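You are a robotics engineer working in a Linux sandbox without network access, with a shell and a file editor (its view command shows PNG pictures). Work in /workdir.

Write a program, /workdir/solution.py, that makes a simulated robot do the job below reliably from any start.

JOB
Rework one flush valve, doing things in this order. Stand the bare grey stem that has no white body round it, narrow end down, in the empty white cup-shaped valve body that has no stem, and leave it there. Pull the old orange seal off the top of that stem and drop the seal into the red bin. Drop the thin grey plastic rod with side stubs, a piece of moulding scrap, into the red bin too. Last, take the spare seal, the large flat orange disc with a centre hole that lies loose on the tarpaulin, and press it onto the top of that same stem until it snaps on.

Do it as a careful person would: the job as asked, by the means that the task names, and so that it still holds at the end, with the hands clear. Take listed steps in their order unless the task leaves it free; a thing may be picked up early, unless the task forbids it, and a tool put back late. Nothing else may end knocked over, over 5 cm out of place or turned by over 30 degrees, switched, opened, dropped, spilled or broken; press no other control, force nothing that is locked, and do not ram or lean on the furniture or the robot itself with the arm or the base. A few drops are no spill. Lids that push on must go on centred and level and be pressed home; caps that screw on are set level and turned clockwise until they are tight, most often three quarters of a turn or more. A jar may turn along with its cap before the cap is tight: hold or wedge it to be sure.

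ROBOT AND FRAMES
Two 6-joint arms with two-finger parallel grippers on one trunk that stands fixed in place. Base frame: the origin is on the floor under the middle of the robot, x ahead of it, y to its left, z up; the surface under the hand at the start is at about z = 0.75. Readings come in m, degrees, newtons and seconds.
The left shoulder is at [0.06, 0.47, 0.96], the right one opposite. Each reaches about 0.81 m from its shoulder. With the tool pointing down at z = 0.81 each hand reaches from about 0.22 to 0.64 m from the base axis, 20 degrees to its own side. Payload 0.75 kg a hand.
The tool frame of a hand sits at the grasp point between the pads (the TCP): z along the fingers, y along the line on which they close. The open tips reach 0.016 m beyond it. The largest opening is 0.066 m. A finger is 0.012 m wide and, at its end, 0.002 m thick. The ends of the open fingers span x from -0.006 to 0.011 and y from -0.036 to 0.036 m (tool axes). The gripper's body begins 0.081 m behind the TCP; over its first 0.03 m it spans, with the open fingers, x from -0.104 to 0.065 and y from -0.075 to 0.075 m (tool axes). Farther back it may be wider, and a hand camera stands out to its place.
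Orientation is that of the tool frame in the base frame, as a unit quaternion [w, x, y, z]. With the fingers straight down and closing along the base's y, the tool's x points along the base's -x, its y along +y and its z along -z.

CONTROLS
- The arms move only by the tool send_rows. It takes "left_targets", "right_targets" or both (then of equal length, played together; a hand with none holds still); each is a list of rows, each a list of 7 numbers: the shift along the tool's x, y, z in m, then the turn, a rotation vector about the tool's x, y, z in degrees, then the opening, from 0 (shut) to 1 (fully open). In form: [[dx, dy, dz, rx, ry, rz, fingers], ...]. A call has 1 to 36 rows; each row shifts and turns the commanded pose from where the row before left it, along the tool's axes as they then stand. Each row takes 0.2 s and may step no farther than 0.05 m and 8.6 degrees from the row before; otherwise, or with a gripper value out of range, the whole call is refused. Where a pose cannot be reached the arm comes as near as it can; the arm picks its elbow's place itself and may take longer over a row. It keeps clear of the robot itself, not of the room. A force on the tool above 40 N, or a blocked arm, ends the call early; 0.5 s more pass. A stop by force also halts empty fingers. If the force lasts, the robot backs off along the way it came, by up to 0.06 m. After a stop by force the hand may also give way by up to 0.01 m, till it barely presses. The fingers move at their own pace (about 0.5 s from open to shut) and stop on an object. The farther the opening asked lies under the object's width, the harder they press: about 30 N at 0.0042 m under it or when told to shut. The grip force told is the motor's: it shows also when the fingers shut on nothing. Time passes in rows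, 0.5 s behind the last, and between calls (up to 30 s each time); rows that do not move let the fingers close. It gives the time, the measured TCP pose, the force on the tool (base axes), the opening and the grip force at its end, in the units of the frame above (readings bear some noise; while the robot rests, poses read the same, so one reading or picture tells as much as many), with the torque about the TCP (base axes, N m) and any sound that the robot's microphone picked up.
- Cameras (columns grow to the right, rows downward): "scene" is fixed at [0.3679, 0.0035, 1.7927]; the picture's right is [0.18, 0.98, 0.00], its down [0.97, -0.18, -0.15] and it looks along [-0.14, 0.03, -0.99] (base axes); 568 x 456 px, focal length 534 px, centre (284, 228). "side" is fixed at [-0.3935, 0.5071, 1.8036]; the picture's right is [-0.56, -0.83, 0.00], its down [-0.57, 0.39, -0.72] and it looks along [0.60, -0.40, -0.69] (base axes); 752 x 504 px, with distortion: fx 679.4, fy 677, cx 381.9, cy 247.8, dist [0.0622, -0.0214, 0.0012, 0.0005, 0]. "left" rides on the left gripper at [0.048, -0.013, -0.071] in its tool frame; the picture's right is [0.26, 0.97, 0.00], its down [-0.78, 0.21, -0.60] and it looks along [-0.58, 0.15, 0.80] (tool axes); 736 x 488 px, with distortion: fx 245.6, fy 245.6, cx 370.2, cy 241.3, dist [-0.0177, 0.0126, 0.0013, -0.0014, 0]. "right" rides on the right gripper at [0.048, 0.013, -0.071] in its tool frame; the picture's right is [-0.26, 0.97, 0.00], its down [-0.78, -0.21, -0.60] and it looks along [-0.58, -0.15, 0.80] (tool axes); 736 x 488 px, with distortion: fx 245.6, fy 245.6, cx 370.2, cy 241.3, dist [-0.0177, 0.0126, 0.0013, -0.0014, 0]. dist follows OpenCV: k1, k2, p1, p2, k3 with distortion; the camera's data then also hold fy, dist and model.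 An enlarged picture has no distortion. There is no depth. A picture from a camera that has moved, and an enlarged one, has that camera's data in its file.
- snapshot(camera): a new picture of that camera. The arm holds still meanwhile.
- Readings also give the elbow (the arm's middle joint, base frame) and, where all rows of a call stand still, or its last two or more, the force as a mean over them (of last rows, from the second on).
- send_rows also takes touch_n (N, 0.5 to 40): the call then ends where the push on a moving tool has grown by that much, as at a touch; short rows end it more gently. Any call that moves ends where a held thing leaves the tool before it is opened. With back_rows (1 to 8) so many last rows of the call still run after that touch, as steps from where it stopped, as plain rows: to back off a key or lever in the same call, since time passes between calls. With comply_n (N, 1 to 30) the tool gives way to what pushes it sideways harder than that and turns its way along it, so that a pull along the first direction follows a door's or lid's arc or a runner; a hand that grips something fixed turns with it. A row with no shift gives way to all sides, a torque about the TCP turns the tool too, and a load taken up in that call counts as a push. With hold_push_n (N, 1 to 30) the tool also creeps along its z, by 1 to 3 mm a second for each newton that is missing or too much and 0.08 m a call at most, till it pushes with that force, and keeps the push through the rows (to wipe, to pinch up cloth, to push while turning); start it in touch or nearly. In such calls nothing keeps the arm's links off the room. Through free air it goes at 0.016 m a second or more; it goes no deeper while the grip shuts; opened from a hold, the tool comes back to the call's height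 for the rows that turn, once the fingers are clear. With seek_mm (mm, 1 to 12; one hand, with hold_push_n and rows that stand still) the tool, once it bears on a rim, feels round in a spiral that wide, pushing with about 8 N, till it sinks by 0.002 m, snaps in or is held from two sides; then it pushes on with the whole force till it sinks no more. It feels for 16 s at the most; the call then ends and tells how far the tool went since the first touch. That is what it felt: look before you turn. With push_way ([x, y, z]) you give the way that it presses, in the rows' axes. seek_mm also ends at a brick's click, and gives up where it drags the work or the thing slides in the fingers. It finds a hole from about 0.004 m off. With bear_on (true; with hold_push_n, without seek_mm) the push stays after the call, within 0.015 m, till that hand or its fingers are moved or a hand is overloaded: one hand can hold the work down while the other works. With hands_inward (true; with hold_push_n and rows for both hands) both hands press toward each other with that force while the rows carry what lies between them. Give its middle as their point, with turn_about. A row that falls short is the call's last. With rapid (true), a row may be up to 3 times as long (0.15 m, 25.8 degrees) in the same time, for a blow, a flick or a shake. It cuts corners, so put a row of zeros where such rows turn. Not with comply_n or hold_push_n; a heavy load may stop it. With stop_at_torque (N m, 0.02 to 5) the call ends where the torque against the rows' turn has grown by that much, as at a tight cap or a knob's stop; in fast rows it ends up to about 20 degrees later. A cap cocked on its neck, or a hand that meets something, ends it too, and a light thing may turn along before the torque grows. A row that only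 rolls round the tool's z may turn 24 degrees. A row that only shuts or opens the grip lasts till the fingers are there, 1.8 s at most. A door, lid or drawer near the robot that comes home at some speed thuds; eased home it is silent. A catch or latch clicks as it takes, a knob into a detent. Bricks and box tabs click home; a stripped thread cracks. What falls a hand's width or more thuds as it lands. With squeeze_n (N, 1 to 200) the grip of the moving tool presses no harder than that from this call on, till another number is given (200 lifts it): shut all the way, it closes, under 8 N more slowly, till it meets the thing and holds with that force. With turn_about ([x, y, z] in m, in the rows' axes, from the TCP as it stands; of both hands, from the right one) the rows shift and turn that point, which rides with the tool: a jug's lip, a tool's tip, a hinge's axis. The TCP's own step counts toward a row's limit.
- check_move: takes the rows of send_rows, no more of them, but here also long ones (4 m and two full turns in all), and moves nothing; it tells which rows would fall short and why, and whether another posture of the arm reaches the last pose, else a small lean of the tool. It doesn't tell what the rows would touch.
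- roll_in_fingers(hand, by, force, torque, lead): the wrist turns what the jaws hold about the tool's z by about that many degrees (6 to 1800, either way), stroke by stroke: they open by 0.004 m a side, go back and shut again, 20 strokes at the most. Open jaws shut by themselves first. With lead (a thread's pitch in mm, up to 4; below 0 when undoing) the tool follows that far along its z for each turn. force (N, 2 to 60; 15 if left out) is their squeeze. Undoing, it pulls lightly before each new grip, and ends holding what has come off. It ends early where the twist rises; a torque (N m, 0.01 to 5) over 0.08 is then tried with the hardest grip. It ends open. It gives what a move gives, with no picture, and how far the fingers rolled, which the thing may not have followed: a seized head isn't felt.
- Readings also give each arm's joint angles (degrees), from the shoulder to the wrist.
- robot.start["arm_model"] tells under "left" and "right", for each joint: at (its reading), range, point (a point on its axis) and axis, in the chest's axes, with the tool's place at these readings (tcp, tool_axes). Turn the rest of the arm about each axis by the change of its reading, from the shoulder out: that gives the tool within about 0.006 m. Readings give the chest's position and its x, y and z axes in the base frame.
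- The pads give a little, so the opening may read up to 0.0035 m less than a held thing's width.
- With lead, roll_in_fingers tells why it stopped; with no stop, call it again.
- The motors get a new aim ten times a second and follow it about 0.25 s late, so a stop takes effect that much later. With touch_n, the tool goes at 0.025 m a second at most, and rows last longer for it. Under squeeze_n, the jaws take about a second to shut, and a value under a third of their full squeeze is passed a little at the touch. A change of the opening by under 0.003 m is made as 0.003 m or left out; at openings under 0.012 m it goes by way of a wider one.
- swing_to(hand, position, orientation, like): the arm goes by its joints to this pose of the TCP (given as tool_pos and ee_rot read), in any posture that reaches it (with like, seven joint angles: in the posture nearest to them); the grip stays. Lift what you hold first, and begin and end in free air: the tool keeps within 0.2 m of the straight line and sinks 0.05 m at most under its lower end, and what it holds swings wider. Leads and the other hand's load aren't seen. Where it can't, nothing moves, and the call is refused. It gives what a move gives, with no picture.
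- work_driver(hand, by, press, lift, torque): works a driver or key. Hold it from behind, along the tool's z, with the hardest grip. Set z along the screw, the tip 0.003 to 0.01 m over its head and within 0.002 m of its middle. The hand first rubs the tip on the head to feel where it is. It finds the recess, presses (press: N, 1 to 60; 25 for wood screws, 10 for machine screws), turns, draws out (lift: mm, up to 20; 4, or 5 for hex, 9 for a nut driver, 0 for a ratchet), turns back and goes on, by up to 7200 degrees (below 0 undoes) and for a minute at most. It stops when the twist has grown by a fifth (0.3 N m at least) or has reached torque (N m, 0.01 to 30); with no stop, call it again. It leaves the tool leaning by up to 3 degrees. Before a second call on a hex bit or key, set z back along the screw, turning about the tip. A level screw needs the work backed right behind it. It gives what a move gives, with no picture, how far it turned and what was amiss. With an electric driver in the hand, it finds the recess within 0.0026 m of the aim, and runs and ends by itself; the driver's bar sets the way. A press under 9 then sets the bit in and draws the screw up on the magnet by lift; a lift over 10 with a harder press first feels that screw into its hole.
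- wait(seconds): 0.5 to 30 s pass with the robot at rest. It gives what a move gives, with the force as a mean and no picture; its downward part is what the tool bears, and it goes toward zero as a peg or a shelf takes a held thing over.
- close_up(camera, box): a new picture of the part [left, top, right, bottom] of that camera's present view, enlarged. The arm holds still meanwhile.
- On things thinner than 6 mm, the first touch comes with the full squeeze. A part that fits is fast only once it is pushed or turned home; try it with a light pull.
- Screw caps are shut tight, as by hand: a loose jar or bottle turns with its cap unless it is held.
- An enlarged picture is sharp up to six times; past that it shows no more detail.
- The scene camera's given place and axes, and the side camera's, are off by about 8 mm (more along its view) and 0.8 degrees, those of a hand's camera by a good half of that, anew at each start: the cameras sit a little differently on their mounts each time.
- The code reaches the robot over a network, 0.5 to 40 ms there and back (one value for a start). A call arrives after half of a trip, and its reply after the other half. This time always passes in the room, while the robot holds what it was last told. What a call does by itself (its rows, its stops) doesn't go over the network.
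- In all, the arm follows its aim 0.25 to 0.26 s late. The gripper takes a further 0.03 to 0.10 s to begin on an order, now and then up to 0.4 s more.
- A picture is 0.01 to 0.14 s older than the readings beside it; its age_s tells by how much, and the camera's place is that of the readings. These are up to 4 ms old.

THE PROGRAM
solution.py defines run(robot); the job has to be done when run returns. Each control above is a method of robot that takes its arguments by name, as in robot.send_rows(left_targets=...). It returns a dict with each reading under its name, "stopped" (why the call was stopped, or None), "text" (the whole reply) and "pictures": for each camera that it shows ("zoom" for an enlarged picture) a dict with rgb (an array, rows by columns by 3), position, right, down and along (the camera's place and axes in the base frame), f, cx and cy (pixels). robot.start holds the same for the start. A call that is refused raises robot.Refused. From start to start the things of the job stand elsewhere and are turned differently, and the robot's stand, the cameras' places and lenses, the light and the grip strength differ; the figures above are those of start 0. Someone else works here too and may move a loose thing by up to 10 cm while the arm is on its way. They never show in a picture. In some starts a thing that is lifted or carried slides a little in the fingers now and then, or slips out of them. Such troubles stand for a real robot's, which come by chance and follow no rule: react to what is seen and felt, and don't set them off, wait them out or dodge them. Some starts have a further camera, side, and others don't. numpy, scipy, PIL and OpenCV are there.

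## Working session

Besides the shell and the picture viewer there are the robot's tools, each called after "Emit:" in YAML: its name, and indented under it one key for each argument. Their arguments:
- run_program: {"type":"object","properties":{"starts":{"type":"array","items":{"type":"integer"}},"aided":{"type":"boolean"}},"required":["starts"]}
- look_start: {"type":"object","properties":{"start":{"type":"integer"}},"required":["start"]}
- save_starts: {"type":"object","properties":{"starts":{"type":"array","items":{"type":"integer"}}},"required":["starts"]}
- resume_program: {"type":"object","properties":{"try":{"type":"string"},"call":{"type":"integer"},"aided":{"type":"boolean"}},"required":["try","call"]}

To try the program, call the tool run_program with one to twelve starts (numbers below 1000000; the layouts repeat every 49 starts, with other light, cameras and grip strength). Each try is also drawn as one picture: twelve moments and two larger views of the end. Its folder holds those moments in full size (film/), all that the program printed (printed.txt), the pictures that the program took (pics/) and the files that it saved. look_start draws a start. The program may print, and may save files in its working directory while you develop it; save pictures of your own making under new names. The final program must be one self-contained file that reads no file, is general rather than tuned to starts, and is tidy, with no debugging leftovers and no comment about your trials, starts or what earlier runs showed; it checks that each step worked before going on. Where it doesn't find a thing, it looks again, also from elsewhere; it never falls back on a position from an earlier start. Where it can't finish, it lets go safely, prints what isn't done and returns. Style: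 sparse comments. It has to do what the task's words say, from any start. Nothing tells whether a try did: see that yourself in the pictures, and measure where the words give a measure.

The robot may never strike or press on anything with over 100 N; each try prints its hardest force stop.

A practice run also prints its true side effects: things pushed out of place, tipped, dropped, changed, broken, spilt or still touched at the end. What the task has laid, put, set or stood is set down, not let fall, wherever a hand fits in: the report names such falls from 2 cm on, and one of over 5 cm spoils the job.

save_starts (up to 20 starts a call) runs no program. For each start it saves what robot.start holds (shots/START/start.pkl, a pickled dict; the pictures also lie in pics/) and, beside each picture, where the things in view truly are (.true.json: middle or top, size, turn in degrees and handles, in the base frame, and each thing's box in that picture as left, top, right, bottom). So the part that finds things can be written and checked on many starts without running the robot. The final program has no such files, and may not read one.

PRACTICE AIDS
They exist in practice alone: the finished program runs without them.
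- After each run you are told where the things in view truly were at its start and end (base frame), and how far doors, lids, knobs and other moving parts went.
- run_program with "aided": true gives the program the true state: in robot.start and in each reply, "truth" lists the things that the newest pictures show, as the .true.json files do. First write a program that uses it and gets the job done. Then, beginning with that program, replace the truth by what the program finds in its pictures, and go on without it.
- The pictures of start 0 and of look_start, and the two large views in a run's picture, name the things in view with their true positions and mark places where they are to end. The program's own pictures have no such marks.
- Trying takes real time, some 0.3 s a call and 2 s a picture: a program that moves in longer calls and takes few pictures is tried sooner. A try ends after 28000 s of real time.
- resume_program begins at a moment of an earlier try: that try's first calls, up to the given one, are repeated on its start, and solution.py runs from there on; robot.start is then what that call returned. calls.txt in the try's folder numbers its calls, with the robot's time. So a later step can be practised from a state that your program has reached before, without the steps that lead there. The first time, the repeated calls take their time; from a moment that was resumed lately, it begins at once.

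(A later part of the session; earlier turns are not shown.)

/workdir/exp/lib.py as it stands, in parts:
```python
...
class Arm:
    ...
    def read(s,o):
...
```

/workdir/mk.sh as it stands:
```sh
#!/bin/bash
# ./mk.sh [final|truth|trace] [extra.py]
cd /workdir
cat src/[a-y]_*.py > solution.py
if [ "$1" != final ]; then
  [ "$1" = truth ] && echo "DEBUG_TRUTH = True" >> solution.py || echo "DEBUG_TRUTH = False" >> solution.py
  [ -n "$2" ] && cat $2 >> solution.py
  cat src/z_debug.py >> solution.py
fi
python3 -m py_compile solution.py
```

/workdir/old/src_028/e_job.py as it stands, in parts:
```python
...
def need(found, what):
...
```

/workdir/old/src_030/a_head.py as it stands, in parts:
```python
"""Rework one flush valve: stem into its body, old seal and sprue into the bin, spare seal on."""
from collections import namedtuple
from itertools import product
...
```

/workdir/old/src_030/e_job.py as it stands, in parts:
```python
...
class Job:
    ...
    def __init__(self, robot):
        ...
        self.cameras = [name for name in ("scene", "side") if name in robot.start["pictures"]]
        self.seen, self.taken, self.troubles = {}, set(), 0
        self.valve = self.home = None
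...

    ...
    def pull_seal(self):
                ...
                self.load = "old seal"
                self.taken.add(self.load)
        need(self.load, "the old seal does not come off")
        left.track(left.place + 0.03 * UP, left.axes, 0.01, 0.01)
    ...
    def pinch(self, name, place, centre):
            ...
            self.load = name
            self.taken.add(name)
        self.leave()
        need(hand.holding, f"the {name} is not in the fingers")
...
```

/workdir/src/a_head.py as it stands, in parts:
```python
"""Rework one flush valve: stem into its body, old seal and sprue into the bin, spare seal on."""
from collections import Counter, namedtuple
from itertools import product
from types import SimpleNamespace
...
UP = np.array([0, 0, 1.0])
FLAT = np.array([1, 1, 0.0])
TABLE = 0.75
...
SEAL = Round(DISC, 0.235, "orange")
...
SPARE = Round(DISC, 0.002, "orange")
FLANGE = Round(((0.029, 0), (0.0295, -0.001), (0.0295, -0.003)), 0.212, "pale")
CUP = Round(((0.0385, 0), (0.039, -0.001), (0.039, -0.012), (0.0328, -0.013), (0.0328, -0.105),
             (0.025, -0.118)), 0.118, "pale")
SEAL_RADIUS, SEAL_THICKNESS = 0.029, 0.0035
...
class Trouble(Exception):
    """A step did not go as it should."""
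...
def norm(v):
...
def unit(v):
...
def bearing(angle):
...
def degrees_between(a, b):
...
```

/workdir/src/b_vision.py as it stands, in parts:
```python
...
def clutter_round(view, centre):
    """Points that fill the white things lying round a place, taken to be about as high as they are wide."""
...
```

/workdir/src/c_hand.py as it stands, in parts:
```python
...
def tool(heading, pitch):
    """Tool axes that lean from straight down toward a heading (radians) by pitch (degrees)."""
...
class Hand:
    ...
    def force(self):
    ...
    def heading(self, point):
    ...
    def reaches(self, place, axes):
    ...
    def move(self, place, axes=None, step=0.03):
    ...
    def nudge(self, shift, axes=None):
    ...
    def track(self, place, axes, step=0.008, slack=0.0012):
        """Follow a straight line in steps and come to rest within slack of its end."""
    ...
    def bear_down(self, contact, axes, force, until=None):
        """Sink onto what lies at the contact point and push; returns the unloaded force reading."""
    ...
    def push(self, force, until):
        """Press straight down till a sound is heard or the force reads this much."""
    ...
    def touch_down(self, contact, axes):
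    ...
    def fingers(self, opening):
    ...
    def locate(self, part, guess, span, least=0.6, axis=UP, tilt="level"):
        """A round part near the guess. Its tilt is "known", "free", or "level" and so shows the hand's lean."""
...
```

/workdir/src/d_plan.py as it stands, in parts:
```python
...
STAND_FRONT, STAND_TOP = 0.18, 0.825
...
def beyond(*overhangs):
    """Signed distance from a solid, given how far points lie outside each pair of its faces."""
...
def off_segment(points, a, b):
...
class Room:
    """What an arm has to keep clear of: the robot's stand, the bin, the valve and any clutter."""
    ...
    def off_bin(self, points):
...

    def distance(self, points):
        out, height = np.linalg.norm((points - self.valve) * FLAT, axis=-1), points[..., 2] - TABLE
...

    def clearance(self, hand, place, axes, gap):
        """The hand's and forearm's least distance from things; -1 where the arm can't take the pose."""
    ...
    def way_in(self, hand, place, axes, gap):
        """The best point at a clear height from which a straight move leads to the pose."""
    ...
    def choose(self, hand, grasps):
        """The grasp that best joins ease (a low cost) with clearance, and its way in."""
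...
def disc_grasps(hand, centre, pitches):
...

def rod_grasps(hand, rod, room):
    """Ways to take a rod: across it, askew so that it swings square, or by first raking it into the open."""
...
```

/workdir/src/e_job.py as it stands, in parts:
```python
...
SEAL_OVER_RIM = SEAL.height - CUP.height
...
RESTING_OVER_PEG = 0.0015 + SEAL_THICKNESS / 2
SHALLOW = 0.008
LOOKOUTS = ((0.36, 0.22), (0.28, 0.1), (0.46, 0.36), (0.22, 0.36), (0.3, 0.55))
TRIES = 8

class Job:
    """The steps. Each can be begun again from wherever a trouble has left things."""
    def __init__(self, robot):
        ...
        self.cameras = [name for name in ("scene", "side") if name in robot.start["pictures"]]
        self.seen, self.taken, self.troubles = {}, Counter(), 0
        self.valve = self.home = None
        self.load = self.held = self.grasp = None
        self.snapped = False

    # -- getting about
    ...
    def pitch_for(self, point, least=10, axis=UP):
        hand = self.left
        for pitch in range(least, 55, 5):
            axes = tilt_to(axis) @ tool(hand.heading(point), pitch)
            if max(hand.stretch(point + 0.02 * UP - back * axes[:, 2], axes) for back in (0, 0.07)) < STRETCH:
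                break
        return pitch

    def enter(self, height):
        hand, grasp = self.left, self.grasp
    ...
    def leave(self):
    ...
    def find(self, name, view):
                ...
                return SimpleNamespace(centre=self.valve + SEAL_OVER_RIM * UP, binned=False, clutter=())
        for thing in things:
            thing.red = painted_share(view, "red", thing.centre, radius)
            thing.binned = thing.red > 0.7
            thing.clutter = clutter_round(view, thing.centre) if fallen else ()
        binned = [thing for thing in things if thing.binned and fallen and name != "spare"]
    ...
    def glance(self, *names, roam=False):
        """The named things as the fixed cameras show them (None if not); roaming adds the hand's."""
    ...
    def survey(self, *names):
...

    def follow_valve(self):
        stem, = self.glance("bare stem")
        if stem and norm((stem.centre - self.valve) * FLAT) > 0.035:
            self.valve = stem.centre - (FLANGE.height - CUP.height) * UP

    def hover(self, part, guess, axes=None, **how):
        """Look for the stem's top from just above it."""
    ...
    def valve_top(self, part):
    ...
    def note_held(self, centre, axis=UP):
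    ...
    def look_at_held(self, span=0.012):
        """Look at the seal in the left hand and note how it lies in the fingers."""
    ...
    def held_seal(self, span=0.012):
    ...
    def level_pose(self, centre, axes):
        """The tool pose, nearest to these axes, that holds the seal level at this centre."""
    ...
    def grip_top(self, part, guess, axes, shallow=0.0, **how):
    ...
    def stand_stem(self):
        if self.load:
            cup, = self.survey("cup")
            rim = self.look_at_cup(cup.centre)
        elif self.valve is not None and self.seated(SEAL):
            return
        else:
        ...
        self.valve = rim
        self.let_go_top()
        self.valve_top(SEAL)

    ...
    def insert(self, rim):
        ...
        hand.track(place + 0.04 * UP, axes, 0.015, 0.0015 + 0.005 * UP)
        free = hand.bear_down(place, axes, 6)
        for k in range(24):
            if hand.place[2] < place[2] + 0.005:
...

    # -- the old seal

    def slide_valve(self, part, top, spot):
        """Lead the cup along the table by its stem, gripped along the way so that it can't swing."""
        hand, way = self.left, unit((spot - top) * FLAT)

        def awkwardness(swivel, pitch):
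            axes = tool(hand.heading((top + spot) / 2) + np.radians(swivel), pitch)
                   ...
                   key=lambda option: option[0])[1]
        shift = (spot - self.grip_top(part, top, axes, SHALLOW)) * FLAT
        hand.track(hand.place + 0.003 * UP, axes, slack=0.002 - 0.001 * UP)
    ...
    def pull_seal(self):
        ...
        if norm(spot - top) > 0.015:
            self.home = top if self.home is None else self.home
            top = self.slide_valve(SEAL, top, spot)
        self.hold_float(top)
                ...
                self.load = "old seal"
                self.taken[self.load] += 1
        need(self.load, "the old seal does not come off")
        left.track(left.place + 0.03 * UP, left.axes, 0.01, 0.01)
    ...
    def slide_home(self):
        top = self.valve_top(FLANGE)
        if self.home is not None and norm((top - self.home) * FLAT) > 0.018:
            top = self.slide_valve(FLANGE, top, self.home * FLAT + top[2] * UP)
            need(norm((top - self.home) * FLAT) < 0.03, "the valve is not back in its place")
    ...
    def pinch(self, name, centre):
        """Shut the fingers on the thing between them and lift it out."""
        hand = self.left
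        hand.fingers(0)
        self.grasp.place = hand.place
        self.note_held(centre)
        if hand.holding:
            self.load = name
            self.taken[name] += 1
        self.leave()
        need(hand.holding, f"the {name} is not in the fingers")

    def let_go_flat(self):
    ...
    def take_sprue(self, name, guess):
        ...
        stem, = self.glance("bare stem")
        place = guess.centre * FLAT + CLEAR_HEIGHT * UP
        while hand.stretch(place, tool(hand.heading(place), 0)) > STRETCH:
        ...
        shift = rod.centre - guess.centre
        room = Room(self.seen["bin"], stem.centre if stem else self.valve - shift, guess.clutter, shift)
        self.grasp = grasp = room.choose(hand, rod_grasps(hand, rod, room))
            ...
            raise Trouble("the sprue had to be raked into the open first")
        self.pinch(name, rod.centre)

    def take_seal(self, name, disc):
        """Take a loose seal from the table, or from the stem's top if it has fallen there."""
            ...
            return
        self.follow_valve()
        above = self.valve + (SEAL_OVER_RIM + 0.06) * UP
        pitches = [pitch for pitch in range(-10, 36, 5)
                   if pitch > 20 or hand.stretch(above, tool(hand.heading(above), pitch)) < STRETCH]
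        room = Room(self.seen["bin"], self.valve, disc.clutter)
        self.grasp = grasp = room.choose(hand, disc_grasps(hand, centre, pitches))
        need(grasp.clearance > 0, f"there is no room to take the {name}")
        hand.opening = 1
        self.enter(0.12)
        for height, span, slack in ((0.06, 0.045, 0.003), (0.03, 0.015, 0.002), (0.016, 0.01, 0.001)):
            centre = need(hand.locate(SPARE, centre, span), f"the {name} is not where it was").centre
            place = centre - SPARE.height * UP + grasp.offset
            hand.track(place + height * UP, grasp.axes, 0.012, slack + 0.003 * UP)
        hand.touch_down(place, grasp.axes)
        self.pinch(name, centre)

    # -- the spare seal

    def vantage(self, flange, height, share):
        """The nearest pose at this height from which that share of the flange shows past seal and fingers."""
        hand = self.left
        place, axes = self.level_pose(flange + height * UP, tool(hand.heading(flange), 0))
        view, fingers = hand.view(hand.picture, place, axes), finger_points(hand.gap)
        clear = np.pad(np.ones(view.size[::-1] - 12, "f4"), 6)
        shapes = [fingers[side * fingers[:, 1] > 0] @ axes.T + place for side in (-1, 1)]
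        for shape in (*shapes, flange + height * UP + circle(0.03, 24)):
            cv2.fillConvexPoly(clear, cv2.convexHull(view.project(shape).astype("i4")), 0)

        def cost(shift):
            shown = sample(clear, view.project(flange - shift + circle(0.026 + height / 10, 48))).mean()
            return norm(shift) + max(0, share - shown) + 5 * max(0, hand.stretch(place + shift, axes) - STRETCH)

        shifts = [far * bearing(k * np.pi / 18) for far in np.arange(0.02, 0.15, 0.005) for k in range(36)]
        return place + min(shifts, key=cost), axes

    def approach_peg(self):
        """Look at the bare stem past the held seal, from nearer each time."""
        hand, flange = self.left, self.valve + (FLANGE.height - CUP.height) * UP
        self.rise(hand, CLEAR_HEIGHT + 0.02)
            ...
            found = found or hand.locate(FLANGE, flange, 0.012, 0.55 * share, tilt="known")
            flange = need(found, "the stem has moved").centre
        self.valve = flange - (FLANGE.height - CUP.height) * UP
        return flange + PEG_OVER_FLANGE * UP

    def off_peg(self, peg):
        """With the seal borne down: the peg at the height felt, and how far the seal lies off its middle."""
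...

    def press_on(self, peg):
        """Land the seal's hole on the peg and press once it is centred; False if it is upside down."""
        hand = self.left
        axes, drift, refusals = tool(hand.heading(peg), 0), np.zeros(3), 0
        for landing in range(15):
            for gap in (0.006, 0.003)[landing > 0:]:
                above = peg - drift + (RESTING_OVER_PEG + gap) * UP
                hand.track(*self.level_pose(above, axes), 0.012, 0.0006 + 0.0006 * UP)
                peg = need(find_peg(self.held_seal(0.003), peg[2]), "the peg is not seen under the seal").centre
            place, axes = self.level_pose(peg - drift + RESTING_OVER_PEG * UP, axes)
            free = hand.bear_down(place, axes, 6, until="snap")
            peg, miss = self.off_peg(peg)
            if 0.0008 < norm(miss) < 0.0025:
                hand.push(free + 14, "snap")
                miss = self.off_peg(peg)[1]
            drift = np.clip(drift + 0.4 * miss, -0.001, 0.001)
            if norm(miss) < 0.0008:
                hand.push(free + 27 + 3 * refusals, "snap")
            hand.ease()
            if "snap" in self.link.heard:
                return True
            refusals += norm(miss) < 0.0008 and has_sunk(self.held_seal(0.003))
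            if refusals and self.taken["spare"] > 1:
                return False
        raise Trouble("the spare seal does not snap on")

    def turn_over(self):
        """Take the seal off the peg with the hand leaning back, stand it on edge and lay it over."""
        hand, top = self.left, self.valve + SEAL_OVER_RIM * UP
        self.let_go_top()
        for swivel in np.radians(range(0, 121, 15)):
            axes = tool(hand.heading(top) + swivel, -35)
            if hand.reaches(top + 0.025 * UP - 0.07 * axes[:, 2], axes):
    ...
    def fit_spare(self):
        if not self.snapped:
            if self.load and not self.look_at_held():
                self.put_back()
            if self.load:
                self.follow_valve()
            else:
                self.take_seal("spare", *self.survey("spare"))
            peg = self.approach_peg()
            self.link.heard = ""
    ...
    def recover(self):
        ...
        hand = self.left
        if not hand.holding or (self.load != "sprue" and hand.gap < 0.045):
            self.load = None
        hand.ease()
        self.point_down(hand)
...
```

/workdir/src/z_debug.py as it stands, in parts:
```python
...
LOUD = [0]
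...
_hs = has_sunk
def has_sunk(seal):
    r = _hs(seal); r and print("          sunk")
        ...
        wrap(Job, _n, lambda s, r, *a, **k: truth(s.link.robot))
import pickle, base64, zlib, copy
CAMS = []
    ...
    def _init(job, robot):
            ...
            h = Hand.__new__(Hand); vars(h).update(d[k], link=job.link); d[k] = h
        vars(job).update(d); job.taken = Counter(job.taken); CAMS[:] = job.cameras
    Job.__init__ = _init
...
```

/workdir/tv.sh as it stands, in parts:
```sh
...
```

View /workdir/v/g.png

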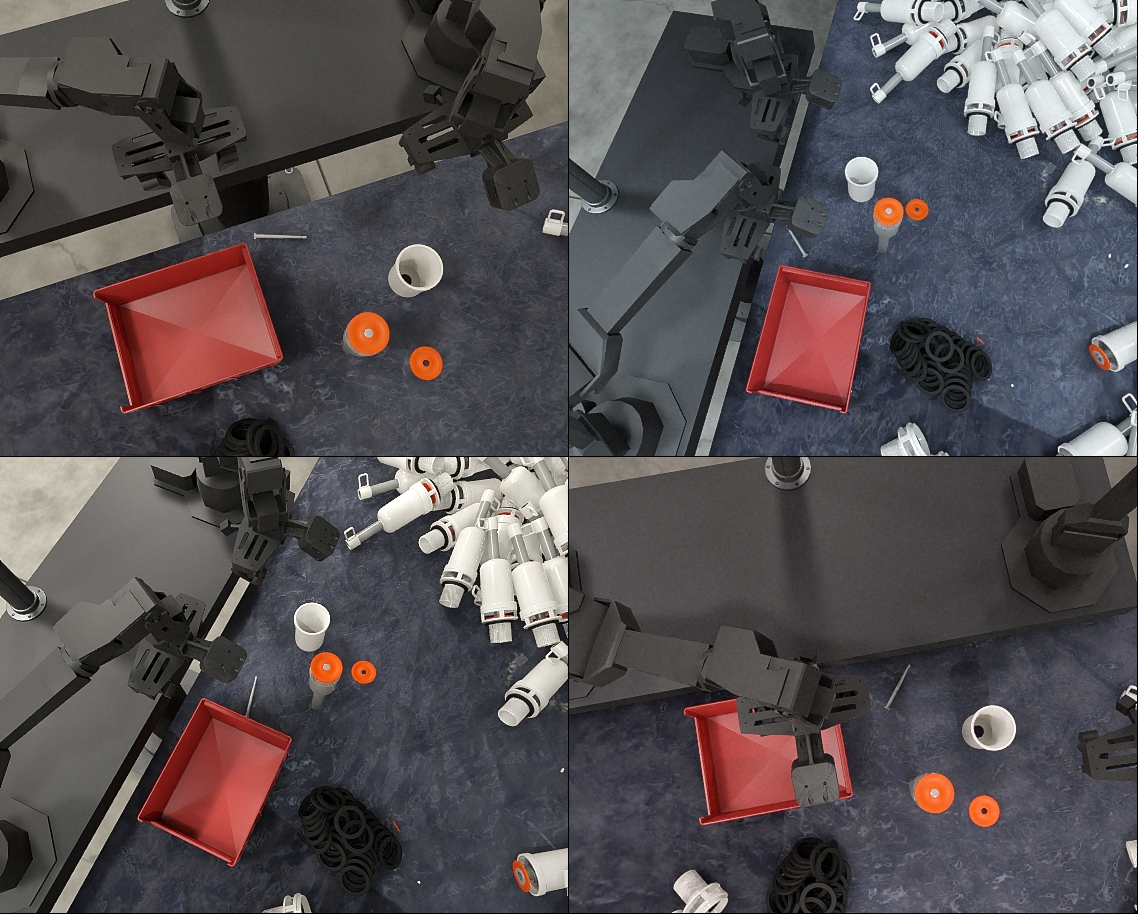

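```bash
cd /workdir && cp -r src old/src_046 && python3 - <<'E'
from tools.ed import *
# 1. sliding
between(J,"        free = hand.bear_down(place, axes, 6)\n        for k in range(24):","    # -- the old seal",'''        self.settle(place, axes)

    def settle(self, place, axes):
        """Let the held stem down to this tool pose, stirring it till its end finds the hole in the cup."""
        hand = self.left
        free = hand.bear_down(place, axes, 6)
        for k in range(24):
            if hand.place[2] < place[2] + 0.005:
                break
            wobble = (0.002 + 0.0004 * k) * bearing(k * np.pi / 3)
            hand.nudge((place + wobble - hand.place) * FLAT - 0.002 * UP * (hand.force[2] < free + 10))
        need(hand.place[2] < place[2] + 0.005, "the stem does not go home in the cup")

''')
between(J,"        shift = (spot - self.grip_top(part, top, axes, SHALLOW)) * FLAT","        self.let_go_top()\n        return self.valve_top(part)",'''        top = self.grip_top(part, top, axes, SHALLOW)
        shift = (spot - top) * FLAT
        top, place = top + shift, hand.place + shift
        hand.track(hand.place + 0.003 * UP, axes, slack=0.002 - 0.001 * UP)
        # What the aim has gained on the sticking joints would lift the stem out of its hole once they move.
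        hand.nudge((hand.place - hand.aim) * UP)
        for _ in range(3):
            hand.track(place + 0.003 * UP, axes, 0.005, 0.002)
            held = hand.locate(part, hand.place + hand.axes @ self.held.offset, 0.012, 0.5, tilt="free")
            if not held or degrees_between(held.axis, UP) < 5:
                break
            self.note_held(held.centre, held.axis)
            top = (held.centre - part.height * held.axis) * FLAT + top[2] * UP
            place, axes = self.level_pose(top, axes)
        self.valve = top - (part.height - CUP.height) * UP
        self.settle(place, axes)
''')
# 2. drawing out
sub(P,"def rod_grasps(hand, rod, room):",'''def into_the_open(room, hand, grasp, centre, pitch):
    """The shortest clear shift that brings a gripped seal to where it can be taken with this pitch."""
    def cost(shift):
        ease = max(room.clearance(hand, other.place, other.axes, other.gap)
                   for other in disc_grasps(hand, centre + shift, [pitch])[::3])
        way = min(min(room.clearance(hand, grasp.place + share * shift, grasp.axes, grasp.gap),
                      room.distance(centre + share * shift) - SEAL_RADIUS) for share in (0.3, 0.6, 1))
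        return norm(shift) + 10 * max(0, 0.03 - ease) + 50 * max(0, min(0.015, grasp.clearance) - way)

    return min((far * bearing(k * np.pi / 9) for far in (0.05, 0.08, 0.11, 0.15) for k in range(18)), key=cost)


def rod_grasps(hand, rod, room):''')
between(J,"        self.follow_valve()\n        above = self.valve + (SEAL_OVER_RIM + 0.06) * UP","    # -- the spare seal",'''        self.follow_valve()
        room, above = Room(self.seen["bin"], self.valve, disc.clutter), self.valve + (SEAL_OVER_RIM + 0.06) * UP
        least = next((pitch for pitch in range(-5, 25, 5) if hand.reaches(above, tool(hand.heading(above), pitch))), 25)
        self.grasp = room.choose(hand, disc_grasps(hand, centre, (least, least + 5, least + 10)))
        if self.grasp.clearance < 0.012:
            centre = self.draw_out(name, centre, room, least)
            self.grasp = room.choose(hand, disc_grasps(hand, centre, (least, least + 5, least + 10)))
        self.pinch_seal(name, centre)
        self.leave()

    def pinch_seal(self, name, centre):
        hand, grasp = self.left, self.grasp
        need(grasp.clearance > 0, f"there is no room to take the {name}")
        hand.opening = 1
        self.enter(0.12)
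        for height, span, slack in ((0.06, 0.045, 0.003), (0.03, 0.015, 0.002), (0.016, 0.01, 0.001)):
            centre = need(hand.locate(SPARE, centre, span), f"the {name} is not where it was").centre
            place = centre - SPARE.height * UP + grasp.offset
            hand.track(place + height * UP, grasp.axes, 0.012, slack + 0.003 * UP)
        hand.touch_down(place, grasp.axes)
        self.pinch(name, centre)

    def draw_out(self, name, centre, room, pitch):
        """A leaning hand holds a seal by the fingers' corners only, so it just brings it low into the open."""
        hand = self.left
        self.grasp = grasp = room.choose(hand, disc_grasps(hand, centre, range(-45, 51, 5)))
        shift = into_the_open(room, hand, grasp, centre, pitch)
        self.pinch_seal(name, centre)
        hand.track(grasp.place + 0.008 * UP, grasp.axes, slack=0.003)
        hand.track(grasp.place + 0.008 * UP + shift, grasp.axes, 0.008, 0.004)
        grasp.entry = room.way_in(hand, grasp.place + shift + 0.03 * UP, grasp.axes, grasp.gap)[1]
        grasp.place = grasp.place + shift
        hand.bear_down(grasp.place, grasp.axes, 4)
        need(hand.holding, f"the {name} has left the fingers")
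        self.let_go_flat()
        return centre + shift

''')
sub(J,'''        """Shut the fingers on the thing between them and lift it out."""
        hand = self.left
        hand.fingers(0)
        self.grasp.place = hand.place
        self.note_held(centre)
        if hand.holding:
            self.load = name
            self.taken[name] += 1
        self.leave()
        need(hand.holding, f"the {name} is not in the fingers")
''','''        hand = self.left
        hand.fingers(0)
        self.grasp.place = hand.place
        self.note_held(centre)
        need(hand.holding, f"the {name} is not in the fingers")
        self.load = name
        self.taken.add(name)
''')
sub(J,"        self.pinch(name, rod.centre)\n","        self.pinch(name, rod.centre)\n        self.leave()\n")
sub(J,"            self.taken[name] += 1\n","            self.taken.add(name)\n")
sub(J,"                self.taken[self.load] += 1\n","                self.taken.add(self.load)\n")
sub(J,"{}, Counter(), 0","{}, set(), 0")
sub(A,"from collections import Counter, namedtuple","from collections import namedtuple")
sub(Z,"job.taken = Counter(job.taken); ","job.taken = set(job.taken); job.fell = getattr(job, 'fell', False); ")
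sub(J,"clutter_round(view, thing.centre) if fallen else ()",'clutter_round(view, thing.centre) if fallen or name == "spare" else ()')
# 3. third look optional
sub(J,'''            flange = need(found, "the stem has moved").centre
''','''            need(found or share < 0.8, "the stem has moved")
            flange = found.centre if found else flange
''')
# 5. retries
sub(J,"        self.snapped = False\n","        self.fell = self.snapped = False\n")
sub(J,"TRIES = 8","TRIES = 12")
sub(J,'''            if refusals and self.taken["spare"] > 1:''','''            if refusals > (0 if self.fell else 3):''')
sub(J,'''            if self.load and not self.look_at_held():
                self.put_back()
            if self.load:
                self.follow_valve()
            else:
                self.take_seal("spare", *self.survey("spare"))
''','''            if self.load:
                self.fell = self.fell or not self.look_at_held()
                self.put_back()
            self.take_seal("spare", *self.survey("spare"))
''')
sub(J,'''hand.gap < 0.045):
            self.load = None
''','''hand.gap < 0.045):
            self.fell, self.load = self.fell or self.load == "spare", None
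''')
E
grep -n "pinch\|taken" src/e_job.py | head -40; ./mk.sh final && python3 tools/names.py
cat > tools/t_plan6.py <<'E'
from tools.env2 import *
import time
class Rb: pass
def mk(s):
    r=Rb(); r.start=start(s); return Job(r)
pit=lambda g: degrees_between(g.axes[:,2],-UP)*np.sign(g.axes[:,2]@bearing(g.heading))
def plan(h,room,c,tag):
    t=time.time()
    g=room.choose(h,disc_grasps(h,c,(-5,0,5)))
    if g.clearance>=0.012: print(tag,f'direct {g.clearance*1e3:.0f}'); return
    g=room.choose(h,disc_grasps(h,c,range(-45,51,5))); sh=into_the_open(room,h,g,c,-5)
    g2=room.choose(h,disc_grasps(h,c+sh,(-5,0,5)))
    print(tag,f'pitch {pit(g):.0f} swivel {np.degrees(g.heading-h.heading(c)):.0f} clear {g.clearance*1e3:.0f} shift {np.round(sh[:2]*1e3)} then {g2.clearance*1e3:.0f} {time.time()-t:.1f}s')
for s in (23,):
    T=things(s); j=mk(s); h=j.left
    c=np.r_[T['spare seal']['centre'][:2],TABLE+.002]
    b=SimpleNamespace(centre=np.r_[T['reject bin']['centre'][:2],TABLE],yaw=0.)
    v=np.r_[T['take-apart flush valve']['centre'][:2],TABLE+.118]
    room=Room(b,v); plan(h,room,c,s)
    for d in (0.057,0.075,0.1):
        for a in range(0,360,45): plan(h,room,v*FLAT+(TABLE+.002)*UP+d*bearing(np.radians(a)),(d,a))
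E
python3 - < tools/t_plan6.py
```

```text
22:        self.seen, self.taken, self.troubles = {}, set(), 0
82:        fallen = name in self.taken
376:        if "old seal" in self.taken:
402:                self.taken.add(self.load)
457:    def pinch(self, name, centre):
464:        self.taken.add(name)
504:        self.pinch(name, rod.centre)
515:            self.taken.add(name)
525:        self.pinch_seal(name, centre)
528:    def pinch_seal(self, name, centre):
538:        self.pinch(name, centre)
545:        self.pinch_seal(name, centre)
undefined set()
unused {'__init__', 'run'}
attrs? set()
23 pitch 15 swivel -45 clear 16 shift [ 9. 49.] then 28 0.4s
(0.057, 0) pitch -5 swivel 60 clear -18 shift [61. 51.] then 32 0.5s
(0.057, 45) pitch -35 swivel 75 clear 8 shift [61. 51.] then 31 0.5s
(0.057, 90) pitch -35 swivel 120 clear 8 shift [-40.  69.] then 29 0.5s
(0.057, 135) pitch 0 swivel 0 clear -19 shift [-61.  51.] then 31 0.5s
(0.057, 180) pitch -40 swivel -120 clear 8 shift [ -19. -108.] then 35 0.5s
(0.057, 225) pitch -35 swivel -90 clear 8 shift [-75. -27.] then 34 0.5s
(0.057, 270) pitch -40 swivel -75 clear 8 shift [-150.    0.] then 39 0.5s
(0.057, 315) pitch 0 swivel 0 clear -31 shift [ -19. -108.] then 30 0.4s
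(0.075, 0) pitch -25 swivel 60 clear 8 shift [14. 79.] then 31 0.4s
(0.075, 45) pitch -25 swivel 105 clear 13 shift [38. 32.] then 33 0.5s
(0.075, 90) pitch -25 swivel 105 clear 8 shift [ 9. 49.] then 27 0.5s
(0.075, 135) pitch -30 swivel 135 clear 8 shift [14. 79.] then 26 0.5s
(0.075, 180) pitch -25 swivel -105 clear 13 shift [-38. -32.] then 30 0.5s
(0.075, 225) pitch -25 swivel -60 clear 12 shift [-75.  27.] then 27 0.5s
(0.075, 270) pitch -25 swivel -45 clear 9 shift [-110.    0.] then 38 0.4s
(0.075, 315) pitch -10 swivel -60 clear -17 shift [-40. -69.] then 22 0.5s
(0.1, 0) pitch -15 swivel 75 clear 15 shift [25. 43.] then 29 0.5s
(0.1, 45) direct 14
(0.1, 90) pitch -10 swivel 135 clear 15 shift [38. 32.] then 32 0.5s
(0.1, 135) pitch 15 swivel 30 clear 13 shift [-84. -71.] then 40 0.5s
(0.1, 180) direct 18
(0.1, 225) direct 14
(0.1, 270) direct 15
(0.1, 315) pitch -15 swivel -75 clear -4 shift [-103.  -38.] then 27 0.5s
```

```bash
cd /workdir && python3 - <<'E'
from tools.ed import *
between(J,"    def follow_valve(self):","    def hover(self","")
sub(J,'''        for thing in things:
            thing.red = painted_share''','''        stem = self.find("bare stem", view)
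        for thing in things:
            thing.stem, thing.red = stem, painted_share''')
sub(J,'''        stem, = self.glance("bare stem")
        place = guess.centre''','''        place = guess.centre''')
sub(J,"stem.centre if stem else self.valve - shift, guess.clutter, shift)","guess.stem.centre if guess.stem else self.valve - shift, guess.clutter, shift)")
between(J,"        self.follow_valve()\n        room, above","        self.grasp = room.choose(hand, disc_grasps(hand, centre, (least",'''        shift = (self.valve - disc.stem.centre) * FLAT if disc.stem else np.zeros(3)
        if norm(shift) > 0.035:
            self.valve, shift = self.valve - shift, np.zeros(3)
        room, centre = Room(self.seen["bin"], self.valve - shift, disc.clutter, shift), centre + shift
        above = self.valve + (SEAL_OVER_RIM + 0.06) * UP
        least = next((pitch for pitch in range(-5, 25, 5) if hand.reaches(above, tool(hand.heading(above), pitch))), 25)
''')
sub(J,'''        shift = into_the_open(room, hand, grasp, centre, pitch)
''','''        if grasp.clearance < 0.012 and norm((centre - self.valve) * FLAT) < 0.13:
            top = self.valve_top(FLANGE)
            self.slide_valve(FLANGE, top, top + out_of_the_way(room, hand, centre))
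            raise Trouble(f"the valve had to be slid away from the {name} first")
        shift = into_the_open(room, hand, grasp, centre, pitch)
''')
sub(J,'''            self.home = top if self.home is None else self.home
            top = self.slide_valve(SEAL, top, spot)''','''            top = self.slide_valve(SEAL, top, spot)''')
sub(J,'''        hand, way = self.left, unit((spot - top) * FLAT)
''','''        hand, way = self.left, unit((spot - top) * FLAT)
        self.home = top if self.home is None else self.home
''')
sub(J,'''        top = self.valve_top(FLANGE)
        if self.home is not None and norm((top - self.home) * FLAT) > 0.018:
            top = self.slide_valve(FLANGE, top,''','''        part = SEAL if self.snapped else FLANGE
        top = self.valve_top(part)
        if self.home is not None and norm((top - self.home) * FLAT) > 0.018:
            top = self.slide_valve(part, top,''')
sub(J,'''            self.let_go_top()
        self.valve_top(SEAL)

    # -- beginning''','''            self.let_go_top()
        self.slide_home()

    # -- beginning''')
sub(P,"def rod_grasps(hand, rod, room):",'''def out_of_the_way(room, hand, centre):
    """The shift of the valve that best makes room for the hand at a seal that lies beside it."""
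    def cost(shift):
        after, foot = copy(room), (room.valve + shift) * FLAT + TABLE * UP
        after.valve = room.valve + shift
        ease = max(after.clearance(hand, grasp.place, grasp.axes, grasp.gap)
                   for grasp in disc_grasps(hand, centre, [0]))
        total = norm(shift) + 5 * max(0, 0.025 - ease) + 3 * max(0, norm((foot - hand.shoulder) * FLAT) - 0.46)
        total += 10 * max(0, 0.06 - off_segment(centre, room.valve, foot))
        return total + 3 * max(0, 0.1 - room.distance(foot, valve=False))

    return min((far * bearing(k * np.pi / 9) for far in (0.05, 0.08, 0.11) for k in range(18)), key=cost)


def rod_grasps(hand, rod, room):''')
between(P,"    def distance(self, points):","    def clearance(self",'''    def off_others(self, points):
        gaps = [self.off_bin(points), beyond(points[..., 0] - STAND_FRONT, points[..., 2] - STAND_TOP)]
        return np.min(gaps + ([self.clutter.query(points)[0]] if self.clutter else []), axis=0)

    def distance(self, points):
        out, height = np.linalg.norm((points - self.valve) * FLAT, axis=-1), points[..., 2] - TABLE
        return np.min([beyond(out - 0.039, height - CUP.height), beyond(out - 0.03, height - 0.24),
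                       self.off_others(points)], axis=0)

''')
sub(P,"room.distance(foot, valve=False)","room.off_others(foot)")
sub(A,"from itertools import product","from copy import copy\nfrom itertools import product")
sub(Z,"import pickle, base64, zlib, copy","import pickle, base64, zlib")
E
./mk.sh final && python3 tools/names.py
python3 - <<'E'
import re
s=open('/workdir/tools/t_plan6.py').read()
s=s.replace("; sh=into_the_open(room,h,g,c,-5)","""
    if g.clearance<0.012 and norm((c-room.valve)*FLAT)<0.13:
        sh=out_of_the_way(room,h,c); r=copy(room); r.valve=room.valve+sh
        print(tag,'slide',np.round(sh[:2]*1e3),f'{time.time()-t:.1f}s',end=' -> '); return plan(h,r,c,'')
    sh=into_the_open(room,h,g,c,-5)""")
open('/workdir/tools/t_plan6.py','w').write(s)
E
python3 - < tools/t_plan6.py
```

```text
undefined set()
unused {'run', '__init__'}
attrs? set()
23 pitch 15 swivel -45 clear 16 shift [ 9. 49.] then 28 0.4s
(0.057, 0) slide [-75. -27.] 0.5s ->  direct 33
(0.057, 45) slide [-80.   0.] 0.5s ->  direct 28
(0.057, 90) slide [-61. -51.] 0.5s ->  direct 26
(0.057, 135) slide [-84. -71.] 0.5s ->  direct 33
(0.057, 180) slide [40. 69.] 0.5s ->  direct 32
(0.057, 225) slide [14. 79.] 0.5s ->  direct 40
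(0.057, 270) slide [-9. 49.] 0.5s ->  direct 22
(0.057, 315) slide [14. 79.] 0.5s ->  direct 31
(0.075, 0) slide [-38. -32.] 0.5s ->  direct 30
(0.075, 45) pitch -25 swivel 105 clear 13 shift [38. 32.] then 33 0.5s
(0.075, 90) slide [-38. -32.] 0.5s ->  direct 24
(0.075, 135) slide [-84. -71.] 0.5s ->  direct 26
(0.075, 180) pitch -25 swivel -105 clear 13 shift [-38. -32.] then 30 0.5s
(0.075, 225) slide [ 9. 49.] 0.5s ->  direct 30
(0.075, 270) slide [ 9. 49.] 0.5s ->  direct 30
(0.075, 315) slide [14. 79.] 0.5s ->  direct 30
(0.1, 0) pitch -15 swivel 75 clear 15 shift [25. 43.] then 29 0.5s
(0.1, 45) direct 14
(0.1, 90) pitch -10 swivel 135 clear 15 shift [38. 32.] then 32 0.5s
(0.1, 135) pitch 15 swivel 30 clear 13 shift [-84. -71.] then 40 0.5s
(0.1, 180) direct 18
(0.1, 225) direct 14
(0.1, 270) direct 15
(0.1, 315) slide [14. 79.] 0.5s ->  direct 32
```

```bash
cd /workdir && cat > tests/landings.py <<'E'
def _press(self, peg):
    hand = self.left
    axes = tool(hand.heading(peg), 0)
    rng = np.random.default_rng(1)
    for k in range(28):
        view = hand.view(hand.picture)
        away = unit((hand.place + hand.axes @ self.held.offset - view.place) * FLAT); side = np.cross(UP, away)
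        bias = -(-0.0008, 0, 0.0008, 0.0016, 0.0024)[k % 5] * away + rng.uniform(-0.0006, 0.0006) * side
        for gap in (0.006, 0.003)[k > 0:]:
            hand.track(*self.level_pose(peg + bias + (RESTING_OVER_PEG + gap) * UP, axes), 0.012, 0.0006 + 0.0006 * UP)
            seal = self.held_seal(0.003)
            f = find_peg(seal, peg[2]); peg = f.centre if f else peg
        place, axes = self.level_pose(peg + bias + RESTING_OVER_PEG * UP, axes)
        free = hand.bear_down(place, axes, 6, until="snap")
        after = self.held_seal(0.003)
        sunk = has_sunk(after)
        c = lambda v: np.round([1e3 * v @ away, 1e3 * v @ side], 1)
        before = peg
        u = None
        if not sunk:
            peg = peg * FLAT + (after.centre[2] - RESTING_OVER_PEG) * UP
            u = find_peg(after, peg[2])
        print("LAND", k, "bias", c(bias), "hover", c(seal.centre - before), round(1e3 * (seal.centre - after.centre)[2], 1), "landed", c(after.centre - before), "z", round(1e3 * after.centre[2], 1), "SUNK" if sunk else ("miss", u and c(after.centre - u.centre)), "tilt", round(degrees_between(self.held.axis, -UP), 1), "F", hand.force)
        hand.ease()
        if "snap" in self.link.heard: break
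    raise SystemExit
Job.press_on = _press
E
grep -h "== bin_sprue" runs/045_start1128/trace.txt runs/045_start1154/trace.txt runs/043_start1093/trace.txt; cat runs/045_start1154/state_bin_sprue.txt tests/landings.py > /tmp/x.py; ./mk.sh truth /tmp/x.py
```

```text
== bin_sprue done at call 338, 296 s
== bin_sprue done at call 362, 317 s
== bin_sprue done at call 331, 283 s
```

Emit:
resume_program:
  try: "045_start1154"
  call: 362
  aided: true

```text
start 1154: the program ran to its end; ended at 804 s after 696 calls; force stops 0; side effects: spare seal is still touched; picture: runs/047_start1154/film.png
truly, at the start (base frame, m): pull-out valve stem middle [0.53, 0.08, 0.869], turned -90.0 degrees; take-apart flush valve middle [0.45, 0.22, 0.809], turned -90.0 degrees; orange seal middle [0.53, 0.08, 0.985], turned -90.0 degrees; reject bin middle [0.42, -0.17, 0.812], turned 0.0 degrees; plastic sprue middle [0.3, 0.031, 0.753], turned 150.0 degrees; spare seal middle [0.6, 0.2, 0.752], turned -90.0 degrees
truly, at the end (base frame, m): pull-out valve stem middle [0.449, 0.221, 0.869], turned -82.0 degrees; take-apart flush valve middle [0.449, 0.222, 0.809], turned -93.0 degrees; orange seal middle [0.408, -0.146, 0.756], turned -102.0 degrees; reject bin middle [0.42, -0.17, 0.812], turned 0.0 degrees; plastic sprue middle [0.385, -0.197, 0.757], turned -30.0 degrees; spare seal middle [0.449, 0.221, 0.987], turned -56.0 degrees; rubber washer middle [0.638, -0.104, 0.789], turned 144.0 degrees; rubber washer middle [0.627, -0.113, 0.79], turned 25.0 degrees; torn rubber washer middle [0.722, 0.488, 0.786], turned 17.0 degrees; valve base middle [0.722, 0.484, 0.785], turned 17.0 degrees; rubber washer middle [0.607, -0.136, 0.778],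 turned 122.0 degrees; finished flush valve middle [0.528, 0.627, 0.809], turned -170.0 degrees
truly, parts that move: valve stem slides from 0 (shut) to -32 (open) mm: 1.5 at the start, 0.4 to 1.5 on the way, 1.5 at the end
SystemExit
```

```bash
cd /workdir && ./tv.sh 047_start1154 0 420 | grep -v "^ *peg\|LAND" | head -50; grep LAND runs/047_start1154/trace.txt | sed 's/  */ /g'
```

```text
 316.8 L glance spare[0.5893 0.2041 0.752 ]
 316.8 L grasp clear -1.000 cost 0.00 gap 0.066 z [ 0. 0. -1.] y [0.4425 0.8968 0. ] entry [ 0. 0. 274.]
 316.8 L grasp clear 0.014 cost 0.61 gap 0.066 z [ 0.0831 -0.2451 -0.9659] y [0.947 0.3212 0. ] entry [-50. 86.6 272.5]
 330.5 L track [0.5901 0.23 0.8875] err [-0.8 -2. -1.3] off [ 1.8 4.6 -18.1] F [-7.4 3.3 1.6]
 330.5 L locate SPARE [0.5998 0.1973 0.7476] d [-8.3 -2.2 -4.4] n [ 0.3 -0.1] fit 1.00
 335.5 L track [0.6003 0.1957 0.8231] err [-0.6 -0. 1. ] off [ 0.1 6. -20. ] F [-25.4 12.2 1.6]
 335.5 L locate SPARE [0.5994 0.1965 0.7467] d [-0.4 -0.7 -0.9] n [-0.3 0.2] fit 1.00
 337.9 L track [0.5999 0.195 0.7922] err [-0.1 -0.3 0.5] off [ -3.1 10.6 -25.2] F [ 5.9 -3.5 5.5]
 337.9 L locate SPARE [0.5983 0.1972 0.7469] d [-1.1 0.6 0.2] n [-0.2 0.5] fit 0.98
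 340.1 L track [0.5988 0.1956 0.7784] err [ 0.2 0.3 -1.5] off [ -2.2 12.7 -21.9] F [ 7.6 -3.9 4.7]
 345.8 L bear at [ 1. -1.1 0.5] free 5.0 F [ 7.1 -1.6 12.1] off [ -5. 11.5 -28.5]
 350.9 L fingers 0 0.0564 [0.5991 0.195 0.763 ] F [ 26. -11.5 0.3]
 354.5 L track [0.5991 0.195 0.771 ] err [ 1.2 0.9 -0.4] off [4.6 7.9 5.1] F [ 28.7 -15. -8.3]
 359.5 L track [0.5904 0.2442 0.771 ] err [ 1.1 -0.6 0.5] off [4.2 9.1 4.6] F [23.7 -9.5 -8.2]
 369.6 L bear at [ 0.1 -0.4 0.4] free 5.4 F [-11.1 4.1 10.6] off [ -0.5 13.7 -22.9]
 374.5 L fingers 1.0 0.066 [0.5899 0.2447 0.7633] F [ 4.3 -2.7 -1. ]
 377.8 L track [0.5899 0.2447 0.7933] err [-0.3 1.6 -1.8] off [5.6 7. 8.3] F [ 0.7 0. -9.4]
 390.1 L track [0.5654 0.2875 1.04 ] err [0.8 0.8 3.5] off [-0.8 -0.3 3.2] F [-4. 0.5 -8.8]
 truth stem[0.45, 0.222, 0.869]/0 cup[0.449, 0.221, 0.809]/0 spare[0.592, 0.251, 0.752]/0
 390.1 L grasp clear 0.025 cost 0.20 gap 0.066 z [ 0.0336 -0.0804 -0.9962] y [0.9225 0.3859 0. ] entry [-50. 86.6 273.4]
 397.2 L track [0.5825 0.2768 0.8866] err [-0.7 -1.3 -0.5] off [ 1.7 4.9 -16.1] F [-21.4 8.1 -1. ]
 397.2 L locate SPARE [0.5939 0.2488 0.7496] d [-5.5 0.1 -2.4] n [ 0.4 -0.9] fit 1.00
 402.1 L track [0.5955 0.2449 0.8242] err [ 1.8 -1. 0.2] off [ -0.4 7.9 -16.4] F [-17.8 8.2 2.5]
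 402.1 L locate SPARE [0.5936 0.2485 0.7499] d [-0.4 -0.3 0.3] n [-0.3 0.2] fit 1.00
 404.5 L track [0.5952 0.2446 0.7945] err [-0.2 -0.6 0.5] off [ -2.6 10. -19.5] F [-18.2 8.3 2.9]
 404.5 L locate SPARE [0.5924 0.2485 0.7483] d [-1.1 0. -1.6] n [0.1 0.1] fit 1.00
 408.9 L track [0.594 0.2447 0.7789] err [0.8 0.8 0.8] off [ 1.5 9.2 -7.1] F [-16.2 6.3 -1.9]
 416.3 L bear at [ 1.9 -0.9 2. ] free 4.4 F [-9.8 3.9 9.9] off [ -5.5 12.7 -25.9]
LAND 0 bias [0.8 0. ] hover [-0.1 0. ] 5.3 landed [1. 0.2] z 989.2 ('miss', array([-0.1, -0.3])) tilt 4.2 F [ 6.9 -3.3 11.2]
LAND 1 bias [-0. 0.5] hover [-0.5 0.3] 5.2 landed [ 2.1 -0.9] z 986.2 SUNK tilt 4.2 F [ 6.3 -4.4 13.3]
LAND 2 bias [-0.8 -0.4] hover [-0.9 0.3] 3.5 landed [ 1.2 -1.9] z 989.5 ('miss', array([ 1., -2.])) tilt 4.2 F [ 9.1 -6.3 12.3]
LAND 3 bias [-1.6 0.5] hover [-1.4 0.4] 6.7 landed [-1.2 -1. ] z 985.9 SUNK tilt 4.0 F [ 14.3 -12.2 13.7]
LAND 4 bias [-2.4 -0.2] hover [-0.2 -2.1] 1.0 landed [-1.9 -0.4] z 989.3 ('miss', array([-0.4, -1.7])) tilt 3.5 F [ 15.8 -10.4 10.5]
LAND 5 bias [ 0.8 -0.1] hover [-0.4 2.1] 3.5 landed [ 1.9 -1. ] z 989.2 ('miss', array([ 1.5, -0.8])) tilt 3.4 F [ 11.9 -10. 13.3]
LAND 6 bias [-0. 0.4] hover [0.5 0.4] 6.7 landed [ 1.9 -2. ] z 985.8 SUNK tilt 3.2 F [10.3 -7.7 17.1]
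LAND 7 bias [-0.8 -0.1] hover [-2.7 -0.1] 3.9 landed [ 1.8 -0.6] z 989.2 ('miss', array([ 2.7, -0.6])) tilt 3.1 F [13. -8.3 16.4]
LAND 8 bias [-1.6 0.1] hover [-1.1 -0.3] 1.6 landed [-0. -1.5] z 989.4 ('miss', array([ 1. , -0.9])) tilt 3.4 F [ 15.2 -10.5 11.8]
LAND 9 bias [-2.4 -0.6] hover [-1.6 -0.6] 2.8 landed [-1.4 -0.6] z 989.4 ('miss', array([-0.2, -1.2])) tilt 3.4 F [ 15.1 -10. 11.9]
LAND 10 bias [0.8 0.3] hover [1.2 0.2] 2.4 landed [ 3.2 -0.3] z 989.2 ('miss', array([ 2.4, -0.2])) tilt 3.3 F [ 15.5 -11.4 11.1]
LAND 11 bias [-0. 0.] hover [0.3 0.2] 5.5 landed [ 1.2 -0.5] z 985.9 SUNK tilt 3.1 F [ 13.8 -11. 12.8]
LAND 12 bias [-0.8 -0.2] hover [-0.8 -0.5] 3.5 landed [ 1. -0.5] z 988.9 ('miss', array([ 0. , -0.7])) tilt 3.1 F [13.2 -9.7 16.7]
LAND 13 bias [-1.6 0.3] hover [-3. -0.] 3.3 landed [0. 0.1] z 989.0 ('miss', array([-0.3, -0.3])) tilt 3.1 F [14.9 -9.6 13.2]
LAND 14 bias [-2.4 -0.2] hover [-1.8 -0.1] 1.2 landed [-2.1 -0.6] z 989.5 ('miss', array([-0.3, -1.5])) tilt 3.1 F [ 15.3 -10.1 11.9]
LAND 15 bias [ 0.8 -0.1] hover [0.5 0.4] 3.8 landed [ 1.5 -1.5] z 989.1 ('miss', array([ 1.6, -1.7])) tilt 3.1 F [ 15.5 -11.1 12.5]
LAND 16 bias [ 0. -0.4] hover [-0.4 -0.7] 3.4 landed [ 2.2 -0.8] z 989.2 ('miss', array([ 1.5, -0.8])) tilt 3.2 F [10.2 -7.7 12.9]
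LAND 17 bias [-0.8 -0.1] hover [-0.6 -0. ] 3.2 landed [-0.8 -0.4] z 988.9 ('miss', array([-0.2, -0.6])) tilt 3.4 F [ 14.7 -11.5 10.8]
LAND 18 bias [-1.6 -0.4] hover [-2. -0.] 1.8 landed [ 0.3 -1.3] z 989.2 ('miss', array([ 0.3, -1.6])) tilt 3.4 F [ 9.9 -7.3 17.5]
LAND 19 bias [-2.4 -0.3] hover [-1.4 -0.7] 2.9 landed [-1.9 -1.1] z 989.1 ('miss', array([-0.5, -1.7])) tilt 3.3 F [13. -9.8 11.8]
LAND 20 bias [0.8 0.3] hover [0.6 0.6] 3.7 landed [2.2 0.5] z 989.4 ('miss', array([2.8, 0.4])) tilt 3.3 F [ 5.6 -4.1 10.4]
LAND 21 bias [ 0. -0.3] hover [ 0.8 -0.6] 4.5 landed [ 0.1 -1.3] z 986.2 SUNK tilt 3.2 F [ 15.7 -11.8 10.5]
LAND 22 bias [-0.8 -0. ] hover [-1.8 0.1] 2.5 landed [ 0.9 -1.6] z 988.9 ('miss', array([-0.4, -0.5])) tilt 3.3 F [ 15.5 -10.1 11.7]
LAND 23 bias [-1.6 0.6] hover [-1.6 0.9] 1.4 landed [-1. -0.1] z 989.4 ('miss', array([-0.1, -0. ])) tilt 3.2 F [ 14.5 -10.8 11.3]
LAND 24 bias [-2.4 0.6] hover [-0.3 -0.1] -0.1 landed [-2. -0.] z 989.7 ('miss', array([-0., -1.])) tilt 3.0 F [15.1 -9.8 10.2]
LAND 25 bias [0.8 0.3] hover [-1.4 1.7] 2.4 landed [ 2.2 -0.4] z 989.2 ('miss', array([1.9, 0.4])) tilt 3.1 F [ 3.4 -2. 10.5]
LAND 26 bias [-0. 0.] hover [-0.1 0.2] 4.1 landed [ 0.8 -0.1] z 989.1 ('miss', array([ 0.2, -0.1])) tilt 3.2 F [ 6.8 -3.6 16. ]
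LAND 27 bias [-0.8 -0.3] hover [-0.5 -0.9] 7.5 landed [-0.1 -0.9] z 986.4 SUNK tilt 3.3 F [ 6.9 -2.5 10.7]
```

```bash
cd /workdir && python3 - <<'E'
import glob,re
for f in sorted(glob.glob('runs/04[45]_start*/trace.txt')):
    L=open(f).read().split('== bin_sprue')[-1].split('\n'); s=''
    state=None
    for l in L:
        if ' bear ' in l: s+=' |'; state=1
        elif state and 'ease' in l: state=None
        elif 'snap' in l and 'TEXT' in l: s+='SNAP'
        elif state and 'sunk' in l: s+='S'
        elif state and 'peg' in l:
            m=re.findall(r'-?\d+\.\d*',l); s+=f'({float(m[0])**2+float(m[1])**2:.0f})'.replace('(','(').join(['','']) if 0 else (f'{(float(m[0])**2+float(m[1])**2)**.5:.1f}' if m else 'N')
        elif state and 'nudge' in l: s+='' if s.endswith('>') else '>'
    print(f[5:18],s[:260])
E
```

```text
044_start983/  | |S> | | |3.4 |S>SNAP>
045_start1127  | |S>SNAP>
045_start1128  | |1.2>1.3 |1.6>1.5 |0.6> |0.4> |1.3>1.2 |1.3>1.4 |S>SNAP>
045_start1130  | |S>SNAP>
045_start1131  | | | |0.7> |0.6> |S>SNAP>
045_start1133  | | |
045_start1134  | |
045_start1135  | |S>SNAP>
045_start1143  | |0.5> |N> |
045_start1150  | | |S> | | |S>SNAP>
045_start1154  | |
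045_start1161  | | | |S>SNAP>
045_start1164  | |S>SNAP>
```

```bash
cd /workdir && grep -c "peg None" runs/047_start1154/trace.txt; python3 - <<'E'
from tools.ed import *
between(J,"    def off_peg(self, peg):","    def turn_over(self):",'''    def press_on(self, peg):
        """Land the seal's hole on the peg till it sinks onto it, then press; False if it is upside down."""
        hand = self.left
        axes, drift, refusals = tool(hand.heading(peg), 0), np.zeros(3), 0
        for landing in range(20):
            for gap in (0.006, 0.0035)[landing > 0:]:
                above = peg - drift + (RESTING_OVER_PEG + gap) * UP
                hand.track(*self.level_pose(above, axes), 0.012, 0.0006 + 0.0006 * UP)
                found = find_peg(self.held_seal(0.003), peg[2])
                need(found or gap < 0.006, "the peg is not seen under the seal")
                peg = found.centre if found else peg
            place, axes = self.level_pose(peg - drift + RESTING_OVER_PEG * UP, axes)
            free = hand.bear_down(place, axes, 6, until="snap")
            seal = self.held_seal(0.003)
            if not has_sunk(seal):
                peg = peg * FLAT + (seal.centre[2] - RESTING_OVER_PEG) * UP
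                miss = off_peg(seal, peg[2])
                drift = np.clip(drift + 0.4 * miss, -0.0015, 0.0015)
                if norm(miss) < 0.002:
                    hand.push(free + 14, "snap")
                    seal = self.held_seal(0.003)
            if has_sunk(seal):
                hand.push(free + 27 + 3 * refusals, "snap")
            hand.ease()
            if "snap" in self.link.heard:
                return True
            refusals += has_sunk(seal) and has_sunk(self.held_seal(0.003))
            if refusals > (0 if self.fell else 3):
                return False
        raise Trouble("the spare seal does not snap on")

''')
sub(V,"def has_sunk(seal):",'''def off_peg(seal, z):
    """How far a seal that rests on the peg lies off its middle. A peg just beyond the hole shows no edge."""
    miss = (seal.centre - (find_peg(seal, z) or seal).centre) * FLAT
    away = unit((seal.centre - seal.view.place) * FLAT)
    return miss - 0.001 * away * (abs(miss @ away) < 0.0006)


def has_sunk(seal):''')
E
cat runs/045_start1134/state_stand_stem.txt > /tmp/x.py; cat >> /tmp/x.py <<'E'
_sv=Job.slide_valve
def _slide(s,*a):
    LOUD[0]+=1
    try: return _sv(s,*a)
    finally: LOUD[0]-=1
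Job.slide_valve=_slide
E
./mk.sh truth /tmp/x.py; python3 tools/names.py
```

```text
0
undefined set()
unused {'__getattr__'}
attrs? set()
```

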